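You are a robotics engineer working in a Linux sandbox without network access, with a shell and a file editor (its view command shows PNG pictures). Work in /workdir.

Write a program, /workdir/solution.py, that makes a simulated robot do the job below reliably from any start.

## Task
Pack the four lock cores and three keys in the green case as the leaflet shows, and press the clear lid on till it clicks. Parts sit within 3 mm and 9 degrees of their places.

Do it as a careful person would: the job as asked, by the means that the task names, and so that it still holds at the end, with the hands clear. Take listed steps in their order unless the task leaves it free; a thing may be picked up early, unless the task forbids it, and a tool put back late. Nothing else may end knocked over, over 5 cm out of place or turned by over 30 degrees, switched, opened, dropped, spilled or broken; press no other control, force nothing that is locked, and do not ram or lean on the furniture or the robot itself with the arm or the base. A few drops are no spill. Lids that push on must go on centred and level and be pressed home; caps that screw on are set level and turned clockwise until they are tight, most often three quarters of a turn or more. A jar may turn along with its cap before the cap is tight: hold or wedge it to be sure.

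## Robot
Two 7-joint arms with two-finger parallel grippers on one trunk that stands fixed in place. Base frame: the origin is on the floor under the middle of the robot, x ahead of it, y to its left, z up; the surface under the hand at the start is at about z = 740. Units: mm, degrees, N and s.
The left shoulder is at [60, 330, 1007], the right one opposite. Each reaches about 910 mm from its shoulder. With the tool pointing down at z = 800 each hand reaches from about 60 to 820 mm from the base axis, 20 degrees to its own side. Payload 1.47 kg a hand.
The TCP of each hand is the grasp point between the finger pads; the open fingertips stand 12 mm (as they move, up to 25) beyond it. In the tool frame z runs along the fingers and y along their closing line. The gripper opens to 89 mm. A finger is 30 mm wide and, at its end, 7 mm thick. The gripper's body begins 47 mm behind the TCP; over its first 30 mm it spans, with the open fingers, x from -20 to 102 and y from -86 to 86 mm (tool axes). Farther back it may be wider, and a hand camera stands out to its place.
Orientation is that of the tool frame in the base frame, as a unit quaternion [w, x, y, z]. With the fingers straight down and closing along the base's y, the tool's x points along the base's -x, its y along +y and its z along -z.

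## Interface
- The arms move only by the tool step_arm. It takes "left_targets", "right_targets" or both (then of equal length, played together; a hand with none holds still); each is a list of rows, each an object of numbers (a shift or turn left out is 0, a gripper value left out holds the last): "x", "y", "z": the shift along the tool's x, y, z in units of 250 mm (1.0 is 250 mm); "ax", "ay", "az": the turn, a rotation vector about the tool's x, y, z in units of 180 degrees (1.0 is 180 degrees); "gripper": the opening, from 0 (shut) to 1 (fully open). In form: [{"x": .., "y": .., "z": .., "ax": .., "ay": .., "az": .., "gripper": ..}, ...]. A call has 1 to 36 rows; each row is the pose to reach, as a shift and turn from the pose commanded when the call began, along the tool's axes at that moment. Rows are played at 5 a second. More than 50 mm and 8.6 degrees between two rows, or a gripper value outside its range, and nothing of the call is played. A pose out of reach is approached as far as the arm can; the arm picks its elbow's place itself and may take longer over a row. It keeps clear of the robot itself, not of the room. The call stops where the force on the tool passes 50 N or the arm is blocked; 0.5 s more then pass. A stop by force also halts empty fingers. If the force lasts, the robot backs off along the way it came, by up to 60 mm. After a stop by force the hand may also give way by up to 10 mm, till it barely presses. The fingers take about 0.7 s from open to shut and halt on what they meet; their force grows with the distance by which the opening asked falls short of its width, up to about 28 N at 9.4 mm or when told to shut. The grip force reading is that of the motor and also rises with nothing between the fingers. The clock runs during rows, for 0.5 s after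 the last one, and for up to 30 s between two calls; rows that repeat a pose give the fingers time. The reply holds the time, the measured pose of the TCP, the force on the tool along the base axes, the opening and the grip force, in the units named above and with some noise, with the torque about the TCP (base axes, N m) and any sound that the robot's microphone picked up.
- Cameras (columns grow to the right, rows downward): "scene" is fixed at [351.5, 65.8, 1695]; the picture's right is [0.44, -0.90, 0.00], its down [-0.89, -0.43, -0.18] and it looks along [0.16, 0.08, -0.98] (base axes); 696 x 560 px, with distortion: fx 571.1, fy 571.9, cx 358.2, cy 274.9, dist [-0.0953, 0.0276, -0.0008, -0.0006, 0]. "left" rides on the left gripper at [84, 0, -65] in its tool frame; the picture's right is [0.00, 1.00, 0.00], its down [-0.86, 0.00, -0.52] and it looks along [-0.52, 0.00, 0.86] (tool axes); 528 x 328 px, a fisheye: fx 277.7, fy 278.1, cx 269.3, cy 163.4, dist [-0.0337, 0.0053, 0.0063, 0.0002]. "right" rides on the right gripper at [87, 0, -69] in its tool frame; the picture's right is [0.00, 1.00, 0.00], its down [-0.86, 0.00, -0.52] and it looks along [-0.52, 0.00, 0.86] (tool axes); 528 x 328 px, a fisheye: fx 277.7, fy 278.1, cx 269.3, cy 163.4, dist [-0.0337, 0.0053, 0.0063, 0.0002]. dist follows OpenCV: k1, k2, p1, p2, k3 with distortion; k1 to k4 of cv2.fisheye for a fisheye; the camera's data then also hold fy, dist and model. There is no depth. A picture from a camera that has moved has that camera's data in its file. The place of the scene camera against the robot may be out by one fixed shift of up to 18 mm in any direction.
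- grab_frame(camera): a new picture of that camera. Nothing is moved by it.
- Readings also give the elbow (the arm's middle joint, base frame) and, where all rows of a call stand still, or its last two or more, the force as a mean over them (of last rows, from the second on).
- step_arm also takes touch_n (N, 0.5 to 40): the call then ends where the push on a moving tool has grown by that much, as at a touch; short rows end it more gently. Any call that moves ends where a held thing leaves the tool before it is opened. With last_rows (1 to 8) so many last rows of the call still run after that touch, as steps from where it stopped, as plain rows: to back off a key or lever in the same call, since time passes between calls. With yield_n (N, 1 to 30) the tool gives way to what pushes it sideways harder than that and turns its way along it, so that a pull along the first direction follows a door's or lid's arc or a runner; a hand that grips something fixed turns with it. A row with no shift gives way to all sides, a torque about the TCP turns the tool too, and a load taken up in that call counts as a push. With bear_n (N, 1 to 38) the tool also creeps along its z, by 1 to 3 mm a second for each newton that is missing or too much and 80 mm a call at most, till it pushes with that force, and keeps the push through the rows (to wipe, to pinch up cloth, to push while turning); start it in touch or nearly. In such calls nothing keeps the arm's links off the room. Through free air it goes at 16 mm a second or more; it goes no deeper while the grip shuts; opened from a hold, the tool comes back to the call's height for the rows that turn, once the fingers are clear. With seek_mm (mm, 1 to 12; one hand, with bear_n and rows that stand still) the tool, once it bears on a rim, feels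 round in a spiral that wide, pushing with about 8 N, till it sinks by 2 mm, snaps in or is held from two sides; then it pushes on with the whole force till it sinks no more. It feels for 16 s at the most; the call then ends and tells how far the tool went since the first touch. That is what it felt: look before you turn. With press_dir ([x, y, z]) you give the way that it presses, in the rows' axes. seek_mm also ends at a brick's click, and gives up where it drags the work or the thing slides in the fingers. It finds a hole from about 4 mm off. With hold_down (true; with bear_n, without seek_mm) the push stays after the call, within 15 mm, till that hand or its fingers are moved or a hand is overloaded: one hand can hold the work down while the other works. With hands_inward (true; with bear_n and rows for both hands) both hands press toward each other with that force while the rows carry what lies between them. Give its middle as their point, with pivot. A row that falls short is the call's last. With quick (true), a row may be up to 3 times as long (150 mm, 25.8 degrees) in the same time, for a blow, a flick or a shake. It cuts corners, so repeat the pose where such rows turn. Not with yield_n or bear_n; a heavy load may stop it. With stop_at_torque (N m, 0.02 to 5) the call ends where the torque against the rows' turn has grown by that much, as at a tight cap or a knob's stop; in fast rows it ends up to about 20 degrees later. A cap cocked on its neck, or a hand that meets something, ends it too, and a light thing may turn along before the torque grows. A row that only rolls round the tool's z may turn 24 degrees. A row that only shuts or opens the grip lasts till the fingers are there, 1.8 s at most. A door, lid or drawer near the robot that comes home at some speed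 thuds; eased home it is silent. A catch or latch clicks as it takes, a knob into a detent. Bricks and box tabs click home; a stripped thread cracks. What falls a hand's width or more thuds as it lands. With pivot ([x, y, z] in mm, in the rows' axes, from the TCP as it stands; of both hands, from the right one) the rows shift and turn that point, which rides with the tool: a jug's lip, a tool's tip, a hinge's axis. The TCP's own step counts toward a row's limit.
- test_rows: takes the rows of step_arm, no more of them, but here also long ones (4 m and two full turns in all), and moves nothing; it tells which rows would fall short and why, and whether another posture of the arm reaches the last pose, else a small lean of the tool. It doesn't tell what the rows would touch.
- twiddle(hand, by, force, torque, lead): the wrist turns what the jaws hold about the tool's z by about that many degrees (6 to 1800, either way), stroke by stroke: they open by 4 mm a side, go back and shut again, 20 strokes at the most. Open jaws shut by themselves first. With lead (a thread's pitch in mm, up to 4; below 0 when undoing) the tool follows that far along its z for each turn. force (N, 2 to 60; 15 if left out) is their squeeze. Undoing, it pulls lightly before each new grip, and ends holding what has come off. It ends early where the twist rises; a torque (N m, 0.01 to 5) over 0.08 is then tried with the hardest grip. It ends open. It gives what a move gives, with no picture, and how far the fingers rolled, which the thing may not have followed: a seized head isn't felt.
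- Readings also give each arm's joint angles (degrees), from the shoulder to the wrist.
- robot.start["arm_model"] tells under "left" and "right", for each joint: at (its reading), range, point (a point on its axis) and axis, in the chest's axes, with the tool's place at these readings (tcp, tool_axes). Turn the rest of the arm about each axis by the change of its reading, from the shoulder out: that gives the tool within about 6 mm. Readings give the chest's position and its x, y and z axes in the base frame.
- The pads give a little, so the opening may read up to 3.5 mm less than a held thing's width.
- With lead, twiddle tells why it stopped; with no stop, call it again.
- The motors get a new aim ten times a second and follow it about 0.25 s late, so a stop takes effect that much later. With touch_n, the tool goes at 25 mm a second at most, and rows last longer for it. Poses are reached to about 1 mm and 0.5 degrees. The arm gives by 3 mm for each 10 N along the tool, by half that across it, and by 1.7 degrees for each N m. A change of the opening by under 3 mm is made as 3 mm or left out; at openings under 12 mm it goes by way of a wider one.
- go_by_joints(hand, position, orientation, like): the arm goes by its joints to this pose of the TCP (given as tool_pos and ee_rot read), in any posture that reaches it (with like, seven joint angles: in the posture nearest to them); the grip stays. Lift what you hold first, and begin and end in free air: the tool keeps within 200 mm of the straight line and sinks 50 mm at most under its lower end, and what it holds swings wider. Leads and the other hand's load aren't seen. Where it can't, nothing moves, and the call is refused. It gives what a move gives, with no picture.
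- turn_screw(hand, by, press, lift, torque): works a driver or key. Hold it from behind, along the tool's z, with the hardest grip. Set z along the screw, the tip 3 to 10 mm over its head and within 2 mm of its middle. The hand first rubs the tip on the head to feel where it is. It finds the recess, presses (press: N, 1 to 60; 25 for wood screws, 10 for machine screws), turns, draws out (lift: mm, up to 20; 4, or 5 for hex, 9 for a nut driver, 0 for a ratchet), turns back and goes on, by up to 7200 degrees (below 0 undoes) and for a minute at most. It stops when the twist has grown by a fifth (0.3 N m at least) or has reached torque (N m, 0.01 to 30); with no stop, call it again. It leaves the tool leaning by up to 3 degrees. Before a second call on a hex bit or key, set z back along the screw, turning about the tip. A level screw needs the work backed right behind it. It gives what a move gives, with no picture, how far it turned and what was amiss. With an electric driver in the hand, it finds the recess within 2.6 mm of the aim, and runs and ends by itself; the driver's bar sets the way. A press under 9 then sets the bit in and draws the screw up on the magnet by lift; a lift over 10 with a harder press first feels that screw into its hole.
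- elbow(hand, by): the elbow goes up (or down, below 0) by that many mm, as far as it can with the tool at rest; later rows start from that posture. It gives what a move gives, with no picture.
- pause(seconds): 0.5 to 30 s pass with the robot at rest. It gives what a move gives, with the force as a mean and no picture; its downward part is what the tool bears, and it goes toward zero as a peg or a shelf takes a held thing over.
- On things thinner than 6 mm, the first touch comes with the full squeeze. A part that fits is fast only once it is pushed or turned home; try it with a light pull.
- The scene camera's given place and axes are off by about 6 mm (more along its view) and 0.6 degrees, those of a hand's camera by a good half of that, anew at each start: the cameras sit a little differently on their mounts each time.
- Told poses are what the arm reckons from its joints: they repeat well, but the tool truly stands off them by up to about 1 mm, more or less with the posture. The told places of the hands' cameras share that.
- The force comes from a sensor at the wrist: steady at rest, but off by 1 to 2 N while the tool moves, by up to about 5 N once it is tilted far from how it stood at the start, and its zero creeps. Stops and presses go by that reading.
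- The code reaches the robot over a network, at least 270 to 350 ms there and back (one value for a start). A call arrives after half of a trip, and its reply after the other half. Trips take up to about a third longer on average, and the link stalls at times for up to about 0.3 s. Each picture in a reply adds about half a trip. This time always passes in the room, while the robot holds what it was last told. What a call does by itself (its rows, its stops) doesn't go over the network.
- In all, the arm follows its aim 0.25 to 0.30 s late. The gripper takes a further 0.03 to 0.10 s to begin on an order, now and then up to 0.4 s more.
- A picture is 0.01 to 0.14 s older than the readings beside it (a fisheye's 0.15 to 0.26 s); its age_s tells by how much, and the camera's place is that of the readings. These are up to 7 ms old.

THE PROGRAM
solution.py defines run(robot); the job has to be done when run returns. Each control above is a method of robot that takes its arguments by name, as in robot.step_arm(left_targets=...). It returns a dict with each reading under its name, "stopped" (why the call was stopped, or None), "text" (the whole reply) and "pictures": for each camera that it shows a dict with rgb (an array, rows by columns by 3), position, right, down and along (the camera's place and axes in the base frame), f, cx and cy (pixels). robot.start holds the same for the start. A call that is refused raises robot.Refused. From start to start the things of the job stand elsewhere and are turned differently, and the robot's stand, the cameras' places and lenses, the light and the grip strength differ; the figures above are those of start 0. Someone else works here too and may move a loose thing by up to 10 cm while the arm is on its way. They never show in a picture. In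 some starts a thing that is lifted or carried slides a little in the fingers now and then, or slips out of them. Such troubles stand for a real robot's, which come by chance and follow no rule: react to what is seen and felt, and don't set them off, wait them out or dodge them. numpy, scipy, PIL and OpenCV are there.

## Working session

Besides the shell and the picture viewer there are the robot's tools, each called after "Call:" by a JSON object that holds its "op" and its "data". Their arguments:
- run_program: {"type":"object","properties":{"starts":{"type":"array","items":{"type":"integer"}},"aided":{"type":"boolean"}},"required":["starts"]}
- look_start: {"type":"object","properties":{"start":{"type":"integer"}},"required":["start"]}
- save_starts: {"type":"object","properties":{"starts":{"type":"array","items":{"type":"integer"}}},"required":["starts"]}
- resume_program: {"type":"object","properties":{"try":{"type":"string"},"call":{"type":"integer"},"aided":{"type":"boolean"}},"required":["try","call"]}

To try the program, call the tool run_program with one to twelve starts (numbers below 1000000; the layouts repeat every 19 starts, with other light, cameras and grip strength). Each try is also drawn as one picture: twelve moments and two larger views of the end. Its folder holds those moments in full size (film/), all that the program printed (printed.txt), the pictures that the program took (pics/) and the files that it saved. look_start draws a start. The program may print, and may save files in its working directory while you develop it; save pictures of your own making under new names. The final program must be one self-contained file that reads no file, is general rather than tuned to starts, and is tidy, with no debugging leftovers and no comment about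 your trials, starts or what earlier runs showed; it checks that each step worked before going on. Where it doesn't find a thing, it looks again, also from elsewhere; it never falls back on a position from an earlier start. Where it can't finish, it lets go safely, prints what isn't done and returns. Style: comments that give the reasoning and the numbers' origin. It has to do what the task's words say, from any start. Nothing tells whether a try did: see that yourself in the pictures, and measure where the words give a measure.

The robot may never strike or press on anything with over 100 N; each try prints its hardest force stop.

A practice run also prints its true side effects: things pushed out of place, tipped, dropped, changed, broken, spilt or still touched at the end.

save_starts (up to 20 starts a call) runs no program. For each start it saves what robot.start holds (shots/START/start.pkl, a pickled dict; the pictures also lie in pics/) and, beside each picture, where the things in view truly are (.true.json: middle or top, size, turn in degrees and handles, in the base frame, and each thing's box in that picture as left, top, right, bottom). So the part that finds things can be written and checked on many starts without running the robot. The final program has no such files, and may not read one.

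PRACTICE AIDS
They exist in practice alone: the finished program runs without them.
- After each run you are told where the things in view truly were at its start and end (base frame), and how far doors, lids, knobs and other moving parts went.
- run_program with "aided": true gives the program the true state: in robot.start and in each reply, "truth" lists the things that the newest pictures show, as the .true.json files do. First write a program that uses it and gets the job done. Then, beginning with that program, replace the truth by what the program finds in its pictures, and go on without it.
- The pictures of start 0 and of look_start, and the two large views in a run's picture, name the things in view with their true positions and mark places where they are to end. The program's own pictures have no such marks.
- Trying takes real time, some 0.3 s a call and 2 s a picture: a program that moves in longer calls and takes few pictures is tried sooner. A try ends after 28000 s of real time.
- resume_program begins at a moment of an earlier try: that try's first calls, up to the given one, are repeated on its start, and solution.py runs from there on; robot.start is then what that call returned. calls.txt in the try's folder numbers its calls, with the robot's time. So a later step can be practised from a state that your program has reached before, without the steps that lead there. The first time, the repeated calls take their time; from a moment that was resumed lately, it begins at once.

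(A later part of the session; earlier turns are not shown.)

```bash
cd /workdir/dev && cat p4_things.py
```

```text
# ---------------------------------------------------------------- what is in the way

# An upright obstacle that reaches down to the table: a rectangle, grown all round by a radius.
Block = namedtuple("Block", "x y yaw half_x half_y top radius")


def block(frame, middle, half, top):
    return Block(*frame((*middle, 0))[:2], frame.yaw, *half, top, 0)


def distances(blocks, points):
    """The distance (below 0: depth) of each point to each block."""
    x, y, yaw, half_x, half_y, top, radius = np.array(blocks, np.float32).T[..., None]
    points = np.asarray(points, np.float32).reshape(-1, 3)
    dx, dy, above = points[:, 0] - x, points[:, 1] - y, points[:, 2] - top
    cos, sin = np.cos(np.radians(yaw)), np.sin(np.radians(yaw))
    u, v = np.abs(dx * cos + dy * sin) - half_x, np.abs(dy * cos - dx * sin) - half_y
    aside = np.hypot(np.maximum(u, 0), np.maximum(v, 0)) + np.minimum(np.maximum(u, v), 0) - radius
    return np.where((aside > 0) & (above > 0), np.hypot(aside, above), np.maximum(aside, above))


class Room:
    """The kit's fixtures and the board's neighbours, placed by the case, and the loose things."""

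    def __init__(self, case):
        self.things = []
        self.place(case)

    def place(self, case):
        self.case = level((*case.p[:2], FOAM), case.yaw)
        self.board = board = self.case @ Pose((-CASE_ON_BOARD[0], -CASE_ON_BOARD[1], BOARD - FOAM))
        self.leaflet = board @ Pose((148, 0, TABLE - BOARD))  # as near as it can stand, till it is seen
        self.whole = board((-70, 0, 0)), (230, 375)  # middle and half size of the patch that things may be in
        self.floors = [block(board, (0, 0), (2000, 2000), TABLE), block(board, (0, 0), BOARD_HALF, BOARD)]
        self.foam, self.base = block(case, (0, 0), (26, 59), FOAM), block(case, (0, 0), (29.5, 62.5), 762)
        self.jig = [block(case, (0, y), (38.5, 12), 755.5) for y in (40, -40)] + [block(case, (0, 0), (17, 71.5), 755.5)]
        self.holders = [block(case, (x, 150), (13, 42), 763) for x in (35, -25)]
        self.stands = [block(case, (-25, -138), (8, 41), 763), block(case, (35, -138), (8, 14), 763)]
        self.neighbours = [block(board, (0, 540), (140, 180), 786), block(board, (0, 540), (120, 150), 895),
                           block(board, (40, -520), (200, 150), 781)]  # basket, its heap, folded shirts

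    @property
    def cruise(self):
        """A height clear of the whole kit, on which the lid reaches 808, and of anything stood on end."""
        return max([826] + [thing.block().top + 15 for thing in self.things if not thing.lost])

    def blocks(self, without=None, graze=0):
        """graze lowers what things lie on, for fingertips that may go right down to it."""
        grounds = [ground._replace(top=ground.top - graze) for ground in self.floors + [self.foam]]
        return (grounds + [self.base] + self.jig + self.holders + self.stands + self.neighbours
                + [thing.block() for thing in self.things if thing is not without and not thing.lost])

    def gaps(self, points, blocks):
        """How far the points stay from each block, and from the leaflet, which leans back 20 degrees."""
        paper = self.leaflet.inverse()(points) @ (turn(Y, 20) @ -X)
        return np.r_[distances(blocks, points).min(1), paper.min()]

    def heights(self, points, without=None):
        """What a thing would rest on under each point. Blocks are taken 2 mm slim: a thing that
        touches a wall lies beside it."""
        blocks = self.blocks(without)
        under = distances(blocks, points * [1, 1, 0]) < -2
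        return (under * np.array([[b.top] for b in blocks])).max(0).reshape(points.shape[:-1])

    def bare(self, points, height, room=4):
        """Where a core could rest at this height, with so much room round its middle."""
        on = distances([self.floors[1], self.foam], points * [1, 1, 0])
        ground = {TABLE: on[0] > 4, BOARD: (on[0] < 2) & (on[1] > 0), FOAM: on[1] < 0}[height]
        others = self.stands + self.neighbours + [t.block() for t in self.things if t.packed or (isinstance(t, Lid) and not t.lost)]
        ground &= distances(others + [self.base] * (height != FOAM), points * [1, 1, 0]).min(0) > room
        return (ground & (self.leaflet.inverse()(points)[..., 0].ravel() < -room)).reshape(points.shape[:-1])

    def free_spots(self, thing):
        """Places on the bare table in front of the board, to set a thing down in between."""
        spots = [self.board((-200, y, TABLE - BOARD)) for y in (40, -40, 120, -120, 200)]
        return [spot for spot in spots if all(np.linalg.norm((other.middle - spot)[:2]) > 40 + thing.size + other.size
                                              for other in self.things if other is not thing and not other.lost)]


# ---------------------------------------------------------------- the things to pack

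# Where a thing can be pinched, in its own frame: the point between the pads and their closing
# line; what the jaws then read, and their openings before and after; how far up the pads the point
# should be. A hold with a cost is a makeshift, only good for moving the thing to a better place.
Hold = namedtuple("Hold", "point axis width opening release bite cost")
# A hand's pose on a Hold, in the thing's frame. low: the fingertips go down to the ground.
Grip = namedtuple("Grip", "hold tool cost low")
PITCHES = [sign * pitch for pitch in (6, 12, 18, 24, 30, 36, 45, 55, 65) for sign in (1, -1)] + [0]


def resting(tilts, spins=(0,), step=15):
    """Attitudes, with the thing spun about its own z, tipped by tilt, and headed every way."""
    return [turn(Z, yaw) @ turn(Y, tilt) @ turn(Z, spin) for tilt in tilts for spin in spins for yaw in range(0, 360, step)]


class Thing:
    """Its frame has the origin in the middle of its top, and z up, as it stands in the case.
    Its attitudes are: standing; fallen, on level ground; askew, leaning on something."""
    spins = (0, 180)  # turns about z that leave it looking the same
    shorts = (0, 4, 8, 12)  # how far short of its seat it may be let go, to sink by itself
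    distance, grain = 85, 3.0  # from the TCP for a close look; step of a search
    inside = np.zeros((0, 3))  # points of a known colour
    packed, lost, snags = False, True, 0

    def __init__(self, room, pose):
        self.room, self.pose = room, pose
        self.centre = -self.height / 2 * Z
        self.box = np.array([(-self.half[0], -self.half[1], -self.height), (*self.half, 0)])
        self.size = np.linalg.norm(self.box[1] - self.centre)
        self.points = np.vstack([solid.edges.points for solid in self.solids])
        self.failures = []  # where it was thought to be when a look or a grip did not find it

    @property
    def upright(self):
        return self.pose.R[2, 2] > 0.997

    @property
    def middle(self):
        return self.pose(self.centre)

    def about(self, middle, R):
        return Pose(middle - R @ self.centre, R)

    def resting_on(self, spot, R):
        return self.about(spot - ((self.points - self.centre) @ R[2]).min() * Z, R)

    def block(self):
        points = self.pose(self.points)
        middle, size, yaw = cv2.minAreaRect(points[:, :2].astype(np.float32))
        return Block(*middle, yaw, size[0] / 2, size[1] / 2, points[:, 2].max(), 0)

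    def alike(self, pose):
        """Poses in which it would look the same; a round thing that lies is not rolled."""
        return [pose @ level((0, 0, 0), spin) for spin in (self.spins if pose.R[2, 2] > 0.997 else (0, 180))]

    def fit_to_pack(self, grip):
        """Whether this grip holds it truly enough to bring it into its seat."""
        return grip.hold.cost == 0 and self.upright

    def nests(self):
        """Poses in which it stands sunk in something."""
        return [self.room.case @ Pose(seat + (self.height - self.depth) * Z) for seat in self.seats]

    def grips(self):
        """The ways to take it as it lies. The pads may stand aside of the point, to get past a
        wall, or to take a low thing with the corner of a leaning finger."""
        grips, own = [], self.pose.inverse()
        for hold, side in itertools.product(self.holds, (1,) if self.upright else (1, -1)):
            point, axis = self.pose(hold.point), side * self.pose.R @ hold.axis
            if abs(axis[2]) > 0.55:
                continue
            height = max(point[2] - self.room.heights(point + np.outer((1, -1), hold.width / 2 * axis), self).max(), 1.4) - 0.5
            for pitch in PITCHES:
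                R = attitude(heading(axis) - 90, pitch, np.degrees(np.arcsin(axis[2])))
                slope, steep, places = R[2, 0], -R[2, 2], []
                corner = [(height * abs(slope) - 15) * np.sign(slope)] if height < 4 and pitch else []
                for aside in [0, 5, -5, 9, -9, 12, -12] + corner:
                    bite = (height - 15 * abs(slope) - aside * slope) / steep
                    if bite > min(3.5, 0.95 * height * steep):
                        places.append((aside, min(bite, hold.bite), bite < hold.bite))
                for aside, bite, low in places:
                    tool = own @ Pose(point - R @ (aside, 0, fingertip(hold.width) - bite), R)
                    swept = tool(gripper_skin(hold.opening)) + np.outer((0, 10, 20), own.R[:, 2])[:, None]
                    if (np.abs(swept - self.centre) - (self.box[1] - self.centre)).max(-1).min() > 1:
                        grips.append(Grip(hold, tool, hold.cost + 0.6 * (abs(aside) - abs(places[0][0])), low))
        return sorted(grips, key=lambda grip: grip.cost)

    def edges(self, pose, view):
        """The edges, in its own frame, that a view shows of it at this pose."""
        shown, eye = [], pose.inverse()(view.camera.p)
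        for solid in self.solids:
            shown.append(solid.seen_from(eye))
            for other in self.solids:
                if other is not solid:
                    shown[-1] = shown[-1][~other.hides(shown[-1].points, eye)]
        edges = sum(shown[1:], shown[0])
        sunk = self.room.heights(pose.p[None], self)[0] - pose.p[2] - 1 if pose.R[2, 2] > 0.997 else -self.height - 1
        return edges[edges.points[:, 2] > min(sunk, -10)]

    def matches(self, views, middle, half, kinds):
        """(likeness, pose) where it may be in a patch of the room, in so many kinds of attitude."""
        found = [polish(self, views, pose) for pose in self.nests() if (np.abs(pose.p - middle)[:2] < half).all()]
        counts = np.ceil(np.array(half) / 45).astype(int)
        for tile in itertools.product(*map(range, counts)):
            spot = middle[:2] + ((2 * np.array(tile) + 1) / counts - 1) * half
            for attitudes in (self.standing, self.fallen, self.askew)[:kinds]:
                found += search(self, views, spot, half / counts, attitudes)
        return found

    def taken(self, places):
        """Which of these places for its middle belong to another thing of its kind."""
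        others = [other.middle for other in self.room.things
                  if other is not self and type(other) is type(self) and not other.lost]
        return (np.linalg.norm((places[:, None] - np.reshape(others, (-1, 3)))[..., :2], axis=2) < 11).any(1)

    def sightings(self, views, middle, half, kinds):
        """The best match at each place, best first. Each failure at a place tells against it."""
        found, distinct = [], []
        for score, pose in self.matches(views, middle, np.array(half), kinds):
            if not self.taken(pose(self.centre)[None])[0]:
                failures = sum(np.linalg.norm(pose(self.centre) - place) < 11 for place in self.failures)
                found.append((score - 0.06 * failures, pose))
        for score, pose in sorted(found, key=lambda pair: -pair[0]):
            if all(np.linalg.norm(pose(self.centre) - other(self.centre)) > 18 for _, other in distinct):
                distinct.append((score, pose))
        return distinct

    def shows_in(self, view):
        """False if the picture shows that it is gone from its pose."""
        return not likeness(self, [view], self.middle[None], self.pose.R[None], 2)[0, 0] < 0.66

    def settle(self, views, pose):
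        """The pose, with what the outline leaves open decided."""
        return pose

    def measure(self, views, kinds):
        """Finds it again in close views and measures its pose; tells whether it is there."""
        score, pose = next(iter(self.sightings(views, self.middle, (18, 18), kinds)), (0, None))
        self.score = score
        if score < self.least:
            return False
        pose = self.settle(views, pose)
        middle, edges = pose(self.centre), {view: self.edges(pose, view) for view in views}

        def moved(numbers):
            return self.about(middle + numbers[:3], turn(Z, numbers[3]) @ pose.R)

        numbers, self.agreement = fit_edges(views, lambda n, view: edges[view].placed(moved(n)), np.zeros(4), (2, 2, 1, 2), (3, 2, 1.5))
        self.pose = moved(numbers)
        return True


class Core(Thing):
    name, half, height = "lock core", (8.3, 8.3), 27
    seats, depth, push = HOLES, 15, 20  # mm into the foam; N to seat it
    spins, least = range(0, 360, 15), 0.55
    solids = [Solid(disc(8.2), -2.5, 0, shiny=True), Solid(disc(6.05), -27, -1, shiny=True)]
    standing, fallen = [np.eye(3)], resting([84]) + [turn(Y, 180)]  # lying, the thin end sags by 6 degrees
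    askew = resting([30, 62, 100, 115])
    stages = [standing, resting([84], step=30)]
    # By the flange; by the body; by its ends, beside a wall, where it turns to fit jaws that stand askew.
    holds = ([Hold(-1.2 * Z, Y, 16.4, 30, 22.5, 7.5, 0), Hold(-22 * Z, Y, 12.2, 28, 22.5, 5, 6)]
             + [Hold(-13.5 * Z, turn(X, skew) @ turn(Y, 6) @ Z, 27.7, 36, 34, 5.5, 4 + abs(skew) / 6) for skew in (0, 12, -12)])

    def block(self):
        return Block(*self.pose.p[:2], 0, 0, 0, self.pose.p[2], 8.3) if self.upright else super().block()

    def matches(self, views, middle, half, kinds):
        """Steel on the grey table has a faint outline. Its shine is the surer sign, and adds to the likeness."""
        signs, headings = [], np.arange(0, 180, 15)
        for ground in (TABLE, BOARD, FOAM):
            faces, streaks = (Chart((*middle[:2], ground + up), half + 12, 1.5) for up in (self.height, 11))
            bare = self.room.bare(faces.points, ground) & (np.abs(faces.points - middle)[..., :2] < half).all(-1)
            if ground != FOAM:  # there, each slot looks like a keyway
                signs += [(score, Pose(point)) for score, point, _ in peaks(faces, bare * faces.vote(views, face_score, 6), 0.55)]
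            scores = streaks.vote(views, lambda chart, colour: streak_score(chart, colour, headings), 8)
            signs += [(score, self.resting_on(point - 11 * Z, self.fallen[index + end]))
                      for score, point, index in peaks(streaks, bare * scores, 0.6) for end in (0, 12)]
        found = super().matches(views, middle, half, kinds) if max(half) < 150 else []
        for score, pose in sorted(signs, key=lambda sign: -sign[0])[:40]:
            like, pose = polish(self, views, pose)
            found.append((like + 0.3 * (score - 0.4), pose))
        return found


class Key(Thing):
    height, depth, push, least = 48, 21, 15, 0.52
    seats, inside = SLOTS, np.array([(0, y, z) for y in (-7, 0, 7) for z in (-7, -11, -15)], float)
    standing, fallen = [turn(Y, -3)], resting([90]) + resting([78, 90, 102], [90])
    askew = resting([78, 102]) + resting([60, 125], [0, 90]) + resting([80, 100], [-40, 40])
    # Flat or on edge with the head toward the robot, the hand can lean nearly in line with it.
    stages = [[turn(Z, yaw) @ turn(Y, -90) @ turn(Z, spin) for yaw in (0, 25, -25) for spin in (0, 90)]]

    def __init__(self, room, pose, brass):
        self.name, self.half, self.brass = *(("brass key", (1.45, 10.8)) if brass else ("black key", (2.5, 10.8))), brass
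        flat = Pose(R=np.array([Y, Z, X]).T)
        # Right halves of the head (a plate with its corners cut off), the shoulder and the blade.
        self.solids = [Solid(half + [(-y, z) for y, z in half[::-1]], -thick, thick, flat) for half, thick in (
            ([(6.4, -20.5), (10.8, -16.1), (10.8, -4.1), (6.7, 0)], self.half[0]),
            ([(5, -25), (5, -19)], 1.15), ([(1.6, -48), (3.6, -45.5), (3.6, -24)], 1.1))]
        # By its faces; by its edges; the same with less play, beside a wall.
        self.holds = [Hold(-9 * Z, X, 2 * self.half[0], 20, 14, 5, 0),
                      Hold(-10 * Z, Y, 21.6, 32, 28, 5, 0), Hold(-10 * Z, Y, 21.6, 27, 26, 5, 4)]
        super().__init__(room, pose)

    def fit_to_pack(self, grip):
        """It won't stand on the table, so it has to go in from wherever it lies level."""
        return self.upright or abs(self.pose.R[2, 2]) < 0.25

    def nests(self):
        return super().nests() + [self.room.case @ Pose(top, self.standing[0]) for top in KEY_STANDS]

    def tint(self, colour):
        """How like its colour these log colours are, 0 to 1."""
        warmth = colour[..., 0] - colour[..., 2]
        if self.brass:
            return np.clip((warmth - 0.45) / 0.25 + np.maximum(colour[..., 0] - 5.3, 0) * 4, 0, 1)
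        return np.clip((4.55 - colour.mean(-1)) / 0.3, 0, 1) * np.clip((0.25 - np.abs(warmth)) / 0.15, 0, 1)


class Lid(Thing):
    name, half, height = "lid", (29.4, 62.3), 47
    seats, depth, push, shorts = [np.zeros(3)], 15, 44, (0,)
    distance, grain, least, WALL = 115, 5.0, 0.5, 2.4
    solids = [Solid(corners((-29.4, -62.3), half)[[0, 2, 3, 1]], -47, -0.2)]
    standing, fallen = resting([0], step=10)[:18], resting([90], step=10)[:18] + resting([90], [90], 10)[:18]
    askew = resting([15, 30, 75], step=10) + resting([12], [90], 10)
    # On its side or its back, it is first stood on end: each move can tip it by a quarter turn.
    stages = [[np.eye(3)], resting([90], [90], 30), resting([90, 180], step=90)]
    # Across it; the same with the closing line tilted, at the end of the arm's reach; from top to rim.
    holds = ([Hold(np.array([0, y, -11]), X, 58.8, opening, 72, 10, 0) for y in (0,) for opening in (76, 70)]
             + [Hold(np.array([0, y, z]), X, 58.8, 76, 72, 10, 3) for y, z in ((25, -11), (-25, -11), (52, -11), (-52, -11), (52, -36), (-52, -36))]
             + [Hold(-14 * Z, turn(Y, roll) @ X, 58.8, 88, 84, 10, 4) for roll in (12, -12, 20, -20, 28, -28)]
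             + [Hold(np.array([x, y, -23.5]), Z, 47, 66, 62, 10, 3) for x in (24, -24) for y in (0, 57, -57)])

    def edges(self, pose, view):
        """It is clear, so all of its edges show; but the rim shows by its inside where the wall is seen from within."""
        edges, eye = rectangle((0, 0, -0.2), self.half, (8, 16)), pose.inverse()(view.camera.p)
        for axis, sign in itertools.product((0, 1), (1, -1)):
            out, along = sign * np.eye(3)[axis], np.eye(3)[1 - axis] * (self.half[1 - axis] - self.WALL)
            within = eye @ out < self.half[axis] and eye[2] > -self.height
            middle = out * (self.half[axis] - self.WALL * within) - self.height * Z
            edges += line(middle - along, middle + along, (16, 8)[axis])
        outline = self.solids[0].seen_from(eye)
        return edges + outline[np.abs(outline.along[:, 2]) > 0.9][1::3]

    def settle(self, views, pose):
        """The outline is the same both ways up. A green line marks the rim, unless the lid stands on it."""
        def greenness(pose):
            ring, ridges = rectangle((0, 0, -46), (28.6, 61.5), (12, 24)).placed(pose), []
            for view in views:
                pixels, across = edge_normals(view, ring)
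                rgb, seen = view.sample(pixels[:, None] + np.arange(-6, 7)[:, None] * across[:, None])
                green = np.log(rgb[seen.all(1)] + 10) @ (-0.5, 1, -0.5)
                ridges += list(green[:, 3:-3].max(1) - green[:, [0, -1]].max(1))
            return np.clip(np.array(ridges) / 0.06, 0, 1).mean() + 0.3 * (pose.R[2, 2] > 0.7)

        return max((pose, self.about(pose(self.centre), pose.R @ turn(Y, 180))), key=greenness)


# ---------------------------------------------------------------- finding a thing's pose

def likeness(thing, views, middles, turns, slack):
    """How like the thing the pictures look at each of many poses that are near one another, 0 to 1:
    the share of its edges that show, and its colour. One score for each view; nan if out of sight."""
    mean, scores = thing.about(middles.mean(0), turns[0]), []
    for view in views:
        edges = thing.edges(mean, view)
        along = view.project(mean(edges.points + edges.along)) - view.project(mean(edges.points))
        directions = np.round(np.degrees(np.arctan2(along[:, 0], along[:, 1])) / 15).astype(int) % 12
        points = (np.vstack([edges.points, thing.inside]) - thing.centre) @ turns.transpose(0, 2, 1) @ view.camera.R
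        pixels = view.lens(np.float32(points) + np.float32((middles - view.camera.p) @ view.camera.R)[:, None])
        columns, rows = (np.clip(pixels[..., i] + 0.5, 0, view.free.shape[1 - i] - 1).astype(np.int32) for i in (0, 1))
        count = len(directions)
        values = view.edge_maps(slack)[directions, rows[:, :count], columns[:, :count]]
        seen = (values >= 0).sum(1)
        score = np.maximum(values, 0).sum(1) / np.maximum(seen, 1)
        if len(thing.inside):
            inside = rows[:, count:], columns[:, count:]
            score *= 0.5 + 0.5 * thing.tint(np.log(view.rgb[inside] + 10)).mean(1)
            seen *= view.free[inside].all(1)
        scores.append(np.where(seen > 0.6 * count, score, np.nan))
    return np.array(scores)


def consensus(scores):
    """One score from those of the views. What few views see counts for less."""
    return np.nansum(scores, 0) / (np.maximum(np.isfinite(scores).sum(0), 1.5) + 0.15)


def polish(thing, views, pose, askew=False):
    """(likeness, a better pose nearby), by trying random changes that get smaller. Only a
    thing that is askew may change its tilt and height; that freedom is taken off its score."""
    middle, R, rng = pose(thing.centre), pose.R, np.random.default_rng(0)
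    free = [1, 1, askew, askew, askew, pose.R[2, 2] < 0.997 or len(thing.standing) > 1]
    for scale in (1, 0.7, 0.45, 0.3, 0.2):
        changes = rng.normal(size=(150, 6)) * free * scale * (np.arange(150) > 0)[:, None]
        middles = middle + 0.6 * thing.grain * changes[:, :3]
        turns = Rotation.from_rotvec(changes[:, 3:] * thing.grain / thing.size).as_matrix() @ R
        scores = consensus(likeness(thing, views, middles, turns, int(0.7 * thing.grain * scale)))
        best = np.argsort(-scores)[:4]
        middle, R = middles[best].mean(0), Rotation.from_matrix(turns[best]).mean().as_matrix()
    return scores.max() - 0.06 * askew, thing.about(middle, R)


def search(thing, views, middle, half, attitudes):
    """The best few (likeness, pose) of the thing, resting in these attitudes within half of middle."""
    spots = Chart((*middle, 0), half, thing.grain).points.reshape(-1, 3)
    spots = spots[~thing.taken(spots)]
    views = [view for view in views if view.covers(np.r_[middle, BOARD])]
    if not views or not len(spots):
        return []
    ground = Chart((*middle, 0), half + thing.size + 8, 1.0)
    heights, cells = thing.room.heights(ground.points, thing), np.round(spots - ground.points[0, 0]).astype(int)
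    found = []
    for R in attitudes:
        points = (thing.points[::3] - thing.centre) @ R.T
        x, y = np.round(points[:, :2]).astype(int).T
        middles = spots + np.outer((heights[cells[:, :1] + x, cells[:, 1:2] + y] - points[:, 2]).max(1), Z)
        scores = consensus(likeness(thing, views, middles, R[None], round(0.7 * thing.grain)))
        found += [(scores[i], thing.about(middles[i], R)) for i in np.argsort(-scores)[:4]]
    starts = []
    for _, pose in sorted(found, key=lambda pair: -pair[0]):
        if len(starts) < 6 and all(pose.gap(other)[0] > 2 * thing.grain or pose.gap(other)[1] > 20 for other in starts):
            starts.append(pose)
    return [polish(thing, views, pose, attitudes is thing.askew) for pose in starts]
```

```bash
cd /workdir/dev && sed -n 1,330p p5_job.py
```

```text
# ---------------------------------------------------------------- planning

Plan = namedtuple("Plan", "cost hand grip pick place goal final")


def raised(pose, opening, height, load=()):
    """The pose, lifted till the gripper and its load (points in the tool frame) are that high."""
    lowest = pose(np.vstack([gripper_skin(round(opening)), np.reshape(load, (-1, 3))]))[:, 2].min()
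    return pose.shifted(max(height - lowest, 0) * Z)


class Planner:
    """Chooses poses and ways that the arms reach and that keep clear of the room."""

    def __init__(self, room, hands):
        self.room, self.hands = room, hands
        self.rng = np.random.default_rng(0)

    def judge(self, thing):
        """A function that tells how unhandy a pose is for working on this thing: leaning, near
        the arm's limits or near other things. Infinite if it won't do."""
        blocks, cruise = self.room.blocks(thing, graze=2), self.room.cruise

        def cost(hand, pose, opening):
            # Leaning by over 73 degrees, the arm would sweep the table.
            if pose.R[2, 2] > -0.29 or not hand.reaches(pose) or not hand.reaches(raised(pose, opening, cruise)):
                return np.inf
            gaps = self.room.gaps(pose(gripper_skin(round(opening))), blocks)
            if gaps.min() < 2:
                return np.inf
            lean, stretch = np.degrees(np.arccos(min(-pose.R[2, 2], 1))), hand.stretch(pose)
            return (lean / 10 + np.maximum(7 - gaps, 0).sum() + max(stretch - 590, 0) / 20 + max(400 - stretch, 0) / 30
                    + max(abs(hand.winding(pose) - 180) - 130, 0) / 20)

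        return cost

    def stages(self, thing, seat):
        """Lists of (pose, cost) to bring the thing to, the best first: its seat, if one is given, then
        places on the table from which it is easier to go on. With each, whether it is the seat."""
        if seat is not None:
            yield [(pose.shifted(short * Z), short / 3) for short in thing.shorts for pose in thing.alike(seat)], True
        spots = self.room.free_spots(thing)[:3]
        for attitudes in thing.stages:
            poses = [thing.resting_on(spot, R) for spot in spots for R in attitudes]
            yield [(alike, 0) for pose in poses for alike in thing.alike(pose)], False

    def plans(self, thing, seat, favourite, held=None):
        """Ways to bring the thing on, the best first; held is the grip if the favourite hand has it already.
        After each snag chance has more of a say, so that the same failing way isn't tried again."""
        cost = self.judge(thing)
        starts = thing.alike(thing.pose) if thing.upright else [thing.pose]
        grips = [held] if held else thing.grips()
        picks = functools.lru_cache(maxsize=None)(lambda hand, index: [(0, hand.aim)] if held else [
            (price, pose) for pose in (start @ grips[index].tool for start in starts)
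            for price in [cost(hand, pose, grips[index].hold.opening)] if price < np.inf])
        for goals, final in self.stages(thing, seat):
            plans = []
            for (index, grip), hand in itertools.product(enumerate(grips), [favourite] if held else self.hands):
                if any(plan.cost < grip.cost for plan in plans):
                    break
                if (final and not thing.fit_to_pack(grip)) or not picks(hand, index):
                    continue
                choices, basis = [], grip.cost + (hand is not favourite) + self.rng.uniform(0, 3 * thing.snags)
                for goal, extra in goals:
                    place = goal @ grip.tool
                    extra += basis + cost(hand, place, grip.hold.release)
                    choices += [Plan(price + extra + abs(hand.winding(pick) - hand.winding(place)) / 200, hand, grip,
                                     pick, place, goal, final) for price, pick in picks(hand, index) if extra < np.inf]
                plans += sorted(choices, key=lambda plan: plan.cost)[:2]
            yield from sorted(plans, key=lambda plan: plan.cost)[:10]

    def fingertips_on(self, hand, thing, point, shift=0):
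        """The handiest pose, with its cost, that has the shut fingertips on this point of the thing
        and can follow it by shift."""
        cost, yaw, options = self.judge(thing), split(hand.aim.R)[0], []
        for R in [hand.aim.R] + [attitude(yaw + spin, pitch) for spin in range(0, 360, 30) for pitch in range(-30, 31, 10)]:
            tips = corners((-15, -7, fingertip(0)), (15, 7, fingertip(0))) @ R.T
            pose = Pose(point - tips[tips[:, 2] < tips[:, 2].min() + 0.5].mean(0), R)
            worst = max(cost(hand, pose.shifted(share * shift), 0) for share in (0, 0.5, 1))
            options.append((worst + hand.aim.gap(pose)[1] / 30, pose))
        return min(options, key=lambda option: option[0])

    def drag(self, thing):
        """(hand, pose, shift) to slide a thing that can't be gripped into the open with the fingertips, or None."""
        points, spot, shifts = thing.pose(thing.points), thing.pose(thing.holds[0].point), []
        spot[2] = points[np.linalg.norm((points - spot)[:, :2], axis=1) < thing.size / 2, 2].max()
        passable = np.maximum(points[:, 2] + 2.5, self.room.heights(points, thing) + 0.1)
        walls = [b for b in self.room.blocks(thing) if b.top > points[:, 2].min() + 2] + [self.room.floors[1]]
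        for length, angle in itertools.product((25, 45, 70), range(0, 360, 15)):
            shift = length * spoke(angle)
            swept = points + np.linspace(0.2, 1, 8)[:, None, None] * shift
            if (self.room.heights(swept, thing) < passable).all():
                space = min(np.abs(distances(walls, (spot + shift) * [1, 1, 0])).min(), 35)
                shifts.append((length / 10 + shift[0] / 15 - space + self.rng.uniform(0, 3 * thing.snags), shift))
        for _, shift in sorted(shifts, key=lambda pair: pair[0])[:8]:
            options = [(cost + np.linalg.norm(aside) / 2, hand, pose) for hand in self.hands
                       for aside in [0 * X] + [7 * spoke(angle) for angle in range(0, 360, 60)]
                       for cost, pose in [self.fingertips_on(hand, thing, spot + aside, shift)] if cost < np.inf]
            if options:
                return (*min(options, key=lambda option: option[0])[1:], shift)
        return None

    def viewpoints(self, hand, target, like, distance, count):
        """Up to count poses that see the target ahead of the fingers from different sides, the
        first as like the given attitude as can be."""
        outward, found, sights = np.cross(unit((target - hand.shoulder) * [1, 1, 0]), Z), [], []
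        blocks, cruise, points = self.room.blocks(), self.room.cruise, gripper_skin(round(hand.opening))
        changes = itertools.product(range(0, 41, 5), range(-180, 180, 20), range(-60, 41, 10))
        for lean, spin, tilt in sorted(changes, key=lambda c: c[0] + abs(c[1]) / 4 + abs(c[2])):
            R = turn(outward, lean) @ turn(Z, spin) @ like @ turn(Y, -tilt)
            pose = Pose(target - R @ (10, 0, distance), R)
            sight = unit(pose(CAMERA) - target)
            if (R[2, 2] < -0.72 and sight[2] > 0.7 and all(sight @ other < 0.88 for other in sights)
                    and hand.reaches(pose) and hand.reaches(raised(pose, hand.opening, cruise))
                    and self.room.gaps(pose(points), blocks).min() > 12):
                found.append(pose)
                sights.append(sight)
                if len(found) == count:
                    break
        return found

    def ways(self, hand, goal, thing=None, load=()):
        """Lists of poses that lead up, over and down to the goal: straight, higher, or with the
        turn made in the open, in front of the case."""
        points = np.vstack([gripper_skin(round(hand.opening)), np.reshape(load, (-1, 3))])
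        blocks, start = self.room.blocks(thing), hand.aim
        a, b = (raised(pose, hand.opening, self.room.cruise, load) for pose in (start, goal))
        least = min(10, *(self.room.gaps(pose(points), blocks).min() - 1 for pose in (a, b)))
        middle = (a.p + b.p) / 2
        detours = [[], [Pose(middle + 50 * Z, a.R), Pose(middle + 50 * Z, b.R)]]
        for ahead, up in ((-60, 30), (-160, 70)):
            spot = [self.room.board.p[0] + ahead, np.clip(middle[1], -150, 150), max(a.p[2], b.p[2]) + up]
            detours.append([Pose(spot, a.R), Pose(spot, b.R)])
        for detour in detours:
            if all(hand.stretch(pose) < REACH + 6 and self.room.gaps(pose(points), blocks).min() > least
                   for pose in hand.path(a, detour + [b], 25)):
                yield [pose for pose in [a] + detour + [b] if min(pose.gap(start)[0], pose.gap(goal)[0]) > 1] + [goal]


# ---------------------------------------------------------------- the job

class Job:
    def __init__(self, robot):
        self.robot = robot
        self.hands = [Hand(robot, "left"), Hand(robot, "right")]
        self.busy = None  # the one arm that is not parked
        self.room = self.planner = None
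        self.held = None  # the thing in the busy hand, and the grip
        self.surveys = 0
        self.to_do = list(ORDER)

    # ---- moving about

    @staticmethod
    def parking(hand):
        """Beside the board and well above it, clear of the other arm and of the scene camera's view."""
        return Pose((580, 440 * hand.sign, 990), attitude(90 * hand.sign))

    def park(self):
        hand = self.busy
        if hand is not None:
            self.travel(hand, self.parking(hand))
            if abs(hand.joints[2]) > 25:
                hand.reset_posture(self.parking(hand))
            self.busy = None

    def take_turn(self, hand):
        if self.busy is not hand:
            self.park()
        self.busy = hand

    def load(self):
        """The held thing, and points all over it in the tool frame."""
        if self.held is None:
            return None, ()
        thing, grip = self.held
        return thing, grip.tool.inverse()(thing.points)

    def rise(self, hand, height=None):
        goal = raised(hand.aim, hand.opening, height or self.room.cruise, self.load()[1])
        if goal.p[2] > hand.aim.p[2] + 0.5:
            hand.move(goal, step=25)

    def travel(self, hand, goal):
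        self.take_turn(hand)
        hand.raise_elbow()
        for way in self.planner.ways(hand, goal, *self.load()):
            if hand.can_follow(way):
                return hand.move(*way)
        raise Trouble(f"no clear way for the {hand.side} arm")

    def open_to(self, hand, opening):
        """Takes the hand up to where its fingers can move freely, and sets them."""
        self.take_turn(hand)
        self.rise(hand)
        if abs(hand.opening - opening) > 3:
            hand.set_opening(opening)

    # ---- finding things

    def look_at(self, hand, target, like, distance, count=1):
        """Up to count pictures of the target from different sides, the last with the hand about as in like."""
        views = []
        self.take_turn(hand)
        for pose in self.planner.viewpoints(hand, target, like, distance, count)[::-1]:
            way = next(filter(hand.can_follow, self.planner.ways(hand, pose)), None)
            if way is not None:
                hand.move(*way)
                views.append(hand.look())
                hand.raise_elbow()
        return views

    def find_kit(self):
        for hand in self.hands:
            hand.reset_posture(self.parking(hand))
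        board = find_board([View(self.robot.grab_frame(camera="scene")["pictures"]["scene"])])
        for hand, x in itertools.product(self.hands, (520, 400)):
            if board is None:
                hand.move(Pose((x, 120 * hand.sign, 1080), attitude(90 * hand.sign, -15)))
                board = find_board([hand.look()])
                hand.move(self.parking(hand))
        if board is None:
            raise Trouble("the kit's board was not found")
        self.room = Room(board @ Pose((*CASE_ON_BOARD, FOAM - BOARD)))
        self.planner = Planner(self.room, self.hands)

    def calibrate(self, hand):
        """The camera sits some millimetres off its told place: look at the case from all round."""
        yaw = 90 * hand.sign
        for distance, reach in ((170, 60), (220, 110)):
            spots = [spot_case(view, self.room.case, reach)
                     for view in self.look_at(hand, self.room.case.p, attitude(yaw, -25), distance)]
            if not spots or spots[0] is None:
                continue
            self.room.place(spots[0])
            views = []
            for like in (attitude(yaw, -20), attitude(yaw, 10), attitude(180, -10), attitude(-yaw)):
                views += self.look_at(hand, self.room.case.p, like, distance / 2)
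            result = calibrate(views, self.room.case)
            if result is not None:
                hand.mount, hand.case = result
                return self.room.place(hand.case)
        raise Trouble(f"the {hand.side} hand's camera did not find the case")

    def sweep(self, hand):
        """Pictures from above of this hand's half of the table, each survey from other places."""
        views, (ahead, aside) = [], [(-30, 0), (-120, -55), (20, 30), (-170, 0)][self.surveys % 4]
        self.open_to(hand, FULL_OPENING)
        for y in (0, 110, 220, 330):
            target = self.room.board((ahead, (y + aside) * hand.sign, 0))
            views += self.look_at(hand, target, attitude(90 * hand.sign, -20), 190)
        return views

    def survey(self):
        self.surveys += 1
        return [view for hand in sorted(self.hands, key=lambda hand: hand is not self.busy) for view in self.sweep(hand)]

    def take_stock(self, views):
        """Notes where the things are. The keys' stands are part of the board."""
        room = self.room
        room.leaflet = find_leaflet(views, room.board) or room.leaflet
        room.things = [Key(room, room.case @ Pose(top, Key.standing[0]), top[0] > 0) for top in KEY_STANDS]
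        for key in room.things:
            key.lost = False
        for kind, count in ((Lid, 1), (Core, len(HOLES))):
            things = [kind(room, room.case) for _ in range(count)]
            for thing, (score, pose) in zip(things, things[0].sightings(views, *room.whole, 1)):
                thing.pose, thing.lost = pose, score < thing.least
                log("stock", thing.name, round(score, 2), thing.middle.round(), thing.upright)
            room.things += things

    def nearest(self, point):
        return min(self.hands, key=lambda hand: np.linalg.norm(point - hand.shoulder) - 40 * (hand is self.busy))

    def inspect(self, thing, plan=None):
        """Measures the thing from close by, last from about where the plan's hand will take it,
        so that the arm's own errors cancel. Tells whether it is there."""
        plain = thing.upright and not thing.lost
        hand = plan.hand if plan else self.nearest(thing.middle)
        self.open_to(hand, plan.grip.hold.opening if plan and plain else 40)
        like = attitude(split(plan.pick.R)[0] if plan else 90 * hand.sign, -10)
        views = self.look_at(hand, thing.pose.p if plain else thing.middle, plan.pick.R if plan and plain else like,
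                             thing.distance, 2 if plain else 4)
        before = thing.pose
        thing.lost = len(views) < 2 or not thing.measure(views, 1 if plain else 3)
        log("measured", thing.name, len(views), round(getattr(thing, "score", 0), 2), "LOST" * thing.lost, thing.middle.round(1), "moved", round(before.gap(thing.pose)[0], 1), "tilt", round(np.degrees(np.arccos(np.clip(thing.pose.R[2, 2], -1, 1)))), round(heading(thing.pose.R[:, 2])))
        return not thing.lost

    def hunt(self, thing):
        """Looks for a lost thing round where it was last, then all over the table."""
        last = np.r_[thing.middle[:2], BOARD]
        for half in (70, 135, None, None):
            if half == 70:
                hand = self.nearest(last)
                self.open_to(hand, FULL_OPENING)
                views = self.look_at(hand, last, attitude(90 * hand.sign, -20), 170, 4)
            elif half is None:
                views = self.survey()
            sightings = thing.sightings(views, *((last, (half, half)) if half else self.room.whole), 2)
            log("hunt", thing.name, half, len(views), [(round(s, 2), p(thing.centre).round().astype(int).tolist()) for s, p in sightings[:4]])
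            for score, thing.pose in sightings[:3]:
                if score > thing.least - 0.04 + 0.12 * (half == 70):
                    if self.inspect(thing):
                        return
                    thing.failures += [thing.middle] * 2
        thing.pose = Pose(last)
        raise Trouble(f"a {thing.name} is nowhere to be seen")

    # ---- handling

    def choose(self, thing, seat):
        """The best plan that the robot can follow, or None."""
        for plan in self.planner.plans(thing, seat, self.busy):
            self.take_turn(plan.hand)
            over = [raised(pose, plan.grip.hold.opening, self.room.cruise) for pose in (plan.pick, plan.place)]
            if plan.hand.can_follow([over[0], plan.pick, over[0], over[1], plan.place]):
                log("plan", thing.name, plan.hand.side, "hold", [h is plan.grip.hold for h in thing.holds].index(True), "low" * int(plan.grip.low), "final", plan.final, "cost", round(plan.cost, 1), "pick", att(plan.pick), "place", att(plan.place), "goal", (plan.goal.p - self.room.case.p).round(1))
                return plan
            log("refused", plan.hand.side, att(plan.pick), att(plan.place))
        return None

    def miss(self, thing, text):
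        thing.failures.append(thing.middle)
        return Trouble(text)

    def pick(self, thing, plan):
        hand, grip, hold = plan.hand, plan.grip, plan.grip.hold
        self.open_to(hand, hold.opening)
```

```bash
cd /workdir/dev && sed -n 330,800p p5_job.py; cat rec.py; cat x1.py
```

```text
        self.open_to(hand, hold.opening)
        self.travel(hand, raised(plan.pick, hold.opening, min(self.room.cruise, thing.block().top + 25)))
        if not thing.shows_in(hand.look()) and thing.snags % 3 < 2:
            raise Trouble(f"the {thing.name} seems to have been moved")
        if grip.low:
            # The arm's height is good to 1 mm only: feel for the ground, and stay just off it.
            if hand.feel(plan.pick.shifted(3 * Z), 4, 5) and not hand.feel(plan.pick.shifted(-3 * Z), 2.5, 0.7):
                log("ground", (hand.pose.p - plan.pick.p).round(1), hand.force)
                hand.move(hand.aim.shifted(0.5 * Z))
        else:
            hand.feel(plan.pick, 5, 5)
        hand.rest()
        off = plan.pick.inverse()(hand.pose.p)
        if np.linalg.norm(off) > 3.5:
            raise self.miss(thing, f"the fingers met something on the way to the {thing.name}")
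        hand.set_opening(0)
        log("gripped", hand.opening, hand.squeeze, hand.force, "off", off.round(1))
        if not -2.2 < hand.opening - hold.width < (12 if hold.cost and hold.width > 40 else 1.5):
            raise self.miss(thing, f"the grip on the {thing.name} reads {hand.opening} mm")
        # The jaws centre it; along the pads it is wherever the hand came to rest.
        self.held = thing, grip._replace(tool=grip.tool @ Pose(off * [1, 0, 1]))
        self.rise(hand)
        self.check_hold(hand)

    def holding(self, hand):
        return self.held is not None and hand.opening > 0.6 * self.held[1].hold.width

    def check_hold(self, hand):
        if not self.holding(hand):
            raise Trouble(f"the {self.held[0].name} slipped out of the fingers")

    def let_go(self, hand, pose):
        thing, grip = self.held
        hand.set_opening(grip.hold.release)
        thing.pose, thing.failures, self.held = pose, [], None

    def set_down(self, hand, goal):
        """Sets the held thing down by touch."""
        place = goal @ self.held[1].tool
        self.travel(hand, place.shifted(25 * Z))
        self.check_hold(hand)
        if hand.feel(place.shifted(8 * Z), 4, 5):
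            hand.feel(place.shifted(-10 * Z), 3, 1.2)
        log("set down", (hand.pose.p - place.p).round(1), hand.force, hand.opening)
        self.let_go(hand, goal)
        self.rise(hand)

    def drag(self, thing):
        drag = self.planner.drag(thing)
        if drag is None:
            raise self.miss(thing, f"there is no way to get at the {thing.name}")
        hand, pose, shift = drag
        self.open_to(hand, 0)
        self.travel(hand, pose.shifted(15 * Z))
        # 6 N on the rubbery fingertips takes it along.
        if not hand.feel(pose.shifted(-8 * Z), 6, 1.2):
            log("drag", shift.round(), att(pose), (hand.pose.p - pose.p).round(1), hand.force)
            start = hand.pose.p
            hand.aim = hand.aim.shifted(-1.2 * Z)
            hand.feel(hand.aim.shifted(shift), 15, 5)
            log("dragged", (hand.pose.p - start).round(1), hand.force, hand.stopped)
            thing.pose = thing.pose.shifted((hand.pose.p - start) * [1, 1, 0])
        self.rise(hand)

    def aim_at_case(self, hand):
        """The case's pose as this arm reckons it in this posture."""
        view, (held, load) = hand.look(), self.load()
        if not isinstance(held, Lid):
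            view.hide(hand.pose(load))
        for thing in self.room.things:
            if thing.packed:
                view.hide(thing.pose(corners((*thing.box[0][:2], thing.depth - thing.height), thing.box[1])))
        case, agreement = fit_case([view], hand.case)
        log("case", (case.p - hand.case.p).round(1), round(case.yaw - hand.case.yaw, 2), round(agreement, 2))
        return case if agreement > 0.5 and case.gap(hand.case)[0] < 5 else hand.case

    def insert(self, hand, goal):
        """Puts the held thing into its seat. Where it lands on the rim instead, it is lifted
        and tried a little aside, mostly along the pads, where it may have slid."""
        thing, grip = self.held
        self.travel(hand, raised(goal @ grip.tool, hand.opening, self.room.cruise, self.load()[1]))
        self.check_hold(hand)
        case = self.aim_at_case(hand)
        goal = case @ self.room.case.inverse() @ goal
        place = goal @ grip.tool
        way_in = case.p[2] - (goal.p[2] - thing.height)
        along, across = unit(np.cross(place.R[:, 1], Z)), unit(place.R[:, 1] * [1, 1, 0])
        hand.move(place.shifted((hand.aim.p[2] - place.p[2]) * Z))
        hand.feel(place.shifted((way_in + 6) * Z), 4, 5)
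        hand.rest()
        error = (place.p - hand.pose.p) * [1, 1, 0]
        hand.aim = hand.pose
        log("above", error.round(1))
        rim = 2.0  # how deep the thing may seem to be while it is still on the rim
        for a, b in SEARCH:
            spot = place.shifted(a * along + b * across)
            hand.move(spot.shifted((hand.aim.p[2] - spot.p[2]) * Z))
            arrived = hand.feel(spot, 7, 1.5)
            self.check_hold(hand)
            depth = way_in - (hand.pose.p[2] - spot.p[2])
            log("poke", a, b, arrived, round(depth, 1), "of", round(way_in, 1), hand.force, (hand.pose.p - spot.p).round(1))
            if arrived or depth > rim + 4:
                return self.let_go(hand, goal.shifted((way_in - thing.depth) * Z))
            rim = depth if (a, b) == SEARCH[0] else max(rim, depth)
            hand.move(hand.aim.shifted((3 + max(depth, 0)) * Z))
        raise Trouble(f"the {thing.name} did not go into its seat")

    def touch_top(self, hand, top):
        """Comes down with shut fingers till they touch; returns how far above top (a pose) that was."""
        if hand.feel(top.shifted(4 * Z), 3, 3):
            hand.feel(top.shifted(-6 * Z), 2.5, 1)
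        return hand.pose.p[2] - top.p[2]

    def press_home(self, hand, thing):
        """Feels with the shut fingertips how high the thing stands in its seat, and presses it down
        if need be. Tells whether it is home: at its height, and the lid after a click."""
        self.open_to(hand, 0)
        cost, top = self.planner.fingertips_on(hand, thing, thing.pose.p)
        if cost == np.inf:
            raise Trouble(f"the {thing.name} in the case is out of reach")
        self.travel(hand, top.shifted(22 * Z))
        proud, clicks = self.touch_top(hand, top), isinstance(thing, Lid)
        log("felt", round(proud, 1), hand.force, att(top))
        if -3 < proud < thing.depth - 2 and (clicks or proud > 1.5):
            for _ in range(30):  # the arm gives 0.3 mm per N, so each step adds about 5 N at most
                hand.play([hand.aim.shifted(-1.5 * Z)], tolerance=20)
                log("press", hand.force, round(hand.pose.p[2] - top.p[2], 1), hand.heard, hand.stopped)
                if hand.stopped or abs(hand.force[2]) > thing.push - 4 or (clicks and "snap" in hand.heard):
                    break
            hand.move(top.shifted((max(proud, 0) + 5) * Z))
            proud = self.touch_top(hand, top)
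            log("felt again", round(proud, 1))
        self.rise(hand)
        return -5 < proud < 2.5 and (not clicks or "snap" in hand.heard)

    def recover(self):
        """Gets the busy hand empty and up. What it still holds is set down on the table."""
        hand = self.busy
        if hand is None:
            return
        if self.held is not None:
            thing, grip = self.held
            hand.rest()
            if self.holding(hand):
                self.rise(hand)
                for plan in itertools.islice(self.planner.plans(thing, None, hand, grip), 1):
                    return self.set_down(hand, plan.goal)
            thing.pose, thing.lost, self.held = hand.pose @ grip.tool.inverse(), True, None
        if hand.squeeze > 5 and hand.opening > 1:
            hand.set_opening(hand.opening + 8)
        self.rise(hand)

    def free_seats(self, thing):
        seats = thing.nests()[:len(thing.seats)]
        if isinstance(thing, Key):
            seats = seats[2:] if thing.brass else seats[:2]
        return [seat for seat in seats if all(other.pose.gap(seat)[0] > 8 for other in self.room.things if other.packed)]

    def advance(self, thing):
        """One move with the thing: into its seat if that can be, else to where it is easier to take."""
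        seats = self.free_seats(thing)
        if thing.lost or not self.inspect(thing, self.choose(thing, seats[0])):
            self.hunt(thing)
        sunk = [seat for seat in seats if thing.upright and np.linalg.norm((thing.pose.p - seat.p)[:2]) < 4]
        if sunk and thing.snags % 3 == 1:
            hand, thing.pose = self.busy, sunk[0]
        else:
            seat, measurer = sunk[0] if sunk else seats[0], self.busy
            plan = self.choose(thing, seat)
            if plan is not None and plan.hand is not measurer:
                if not self.inspect(thing, plan):
                    raise Trouble(f"the {thing.name} is not where it was")
                plan = self.choose(thing, seat)
            if plan is None:
                return self.drag(thing)
            hand = plan.hand
            self.pick(thing, plan)
            if not plan.final:
                thing.snags = 0
                return self.set_down(hand, plan.goal)
            hand.heard = ""
            self.insert(hand, plan.goal)
        thing.packed = self.press_home(hand, thing)
        if not thing.packed:
            thing.lost = True
            raise Trouble(f"the {thing.name} is not home in its seat")

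    def pack(self, name):
        """Brings one more thing of this name into the case."""
        thing = min((thing for thing in self.room.things if thing.name == name and not thing.packed),
                    key=lambda thing: (thing.lost, not thing.upright, -thing.pose.p[1]))
        for _ in range(14):
            try:
                self.advance(thing)
            except Trouble as trouble:
                print(f"{trouble}; trying again")
                thing.snags += 1
                self.recover()
            if thing.packed:
                return
        raise Trouble(f"gave up on a {name}")

    def run(self):
        self.find_kit()
        views = []
        for hand in self.hands[::-1]:
            self.calibrate(hand)
            views += self.sweep(hand)
        self.take_stock(views)
        while self.to_do:
            self.pack(self.to_do[0])
            self.to_do.pop(0)
        self.park()


ORDER = [Core.name] * 4 + ["black key"] * 2 + ["brass key", Lid.name]  # as in the leaflet
SEARCH = ([(0, 0), (2, 0), (-2, 0), (0, 1.5), (0, -1.5), (4, 0), (-4, 0), (2, 1.5), (-2, -1.5), (2, -1.5), (-2, 1.5)]
          + [(a * sign, 0) for a in (6, 8, 10) for sign in (1, -1)])


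def run(robot):
    job = Job(robot)
    try:
        job.run()
        print("The cores and keys are packed and the lid has clicked.")
    except (Trouble, robot.Refused) as trouble:
        print(f"Stopped: {trouble}. Not done: {', '.join(job.to_do) or 'parking the arm'}.")
        try:
            job.recover()
            job.park()
        except (Trouble, robot.Refused) as trouble:
            print(f"The hand could not be cleared: {trouble}.")


# ---- development wrapper: records every call
import pickle as _pk, time as _tm, traceback as _tb
_cur=[None]
def att(p):
    y,l=split(p.R); return (int(round(y)),int(round(np.degrees(np.linalg.norm(l)))),int(round(np.degrees(np.arcsin(-p.R[2,0])))))
def log(*a):
    r=_cur[0]; f=open('log.txt','a'); print('[%d|%d]'%(len(r.log)-1,r.clock),*[str(x).replace('np.float64','') for x in a],file=f); f.close()
_print=print
def print(*a,**k):
    _print(*a,**k)
    if 'file' not in k: log('>>',*a)
class _Rec:
    def __init__(s,r): s._r=r; s.start=r.start; s.Refused=r.Refused; s.log=[('start',{},s._strip(r.start))]; s.tag=None; s.clock=0
    def _strip(s,d):
        d=dict(d); d['pictures']={c:{k:v for k,v in p.items() if k!='rgb'} for c,p in d.get('pictures',{}).items()}; return d
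    def __getattr__(s,n):
        f=getattr(s._r,n)
        def g(**k):
            try: d=f(**k)
            except s.Refused as e:
                s.log.append((n,k,{'refused':str(e),'pictures':{}})); log('REFUSED',n,e); raise
            e=s._strip(d); e['tag']=_tb.extract_stack(limit=6)[::-1][1:]; e['tag']=[x.name for x in e['tag']]; s.log.append((n,k,e)); s.clock=d.get('clock',s.clock)
            if d.get('stopped') and 'as much as was asked' not in str(d['stopped']) or d.get('heard'): log('**',n,d.get('stopped'),d.get('heard'))
            return d
        return g
_run=run
def run(robot):
    r=_Rec(robot); _cur[0]=r; t=_tm.time(); c=_tm.process_time()
    try: _run(r)
    except Exception: log(_tb.format_exc()); raise
    finally: log('real',int(_tm.time()-t),'cpu',int(_tm.process_time()-c)); _pk.dump(r.log,open('log.pkl','wb'))


def run(robot):
    h=Hand(robot,'left'); h.look(); h.move(h.aim.shifted(86*Z),step=25); h.look()
    for p in (0,-15,-30,-45,-60,-72):
        h.move(Pose(h.aim.p,attitude(-89,p))); h.look(); print(p,h.opening,h.squeeze)
    for k in range(3):
        h.move(h.aim.shifted(-100*X)); h.move(h.aim.shifted(100*X)); h.look(); print(h.opening)
```

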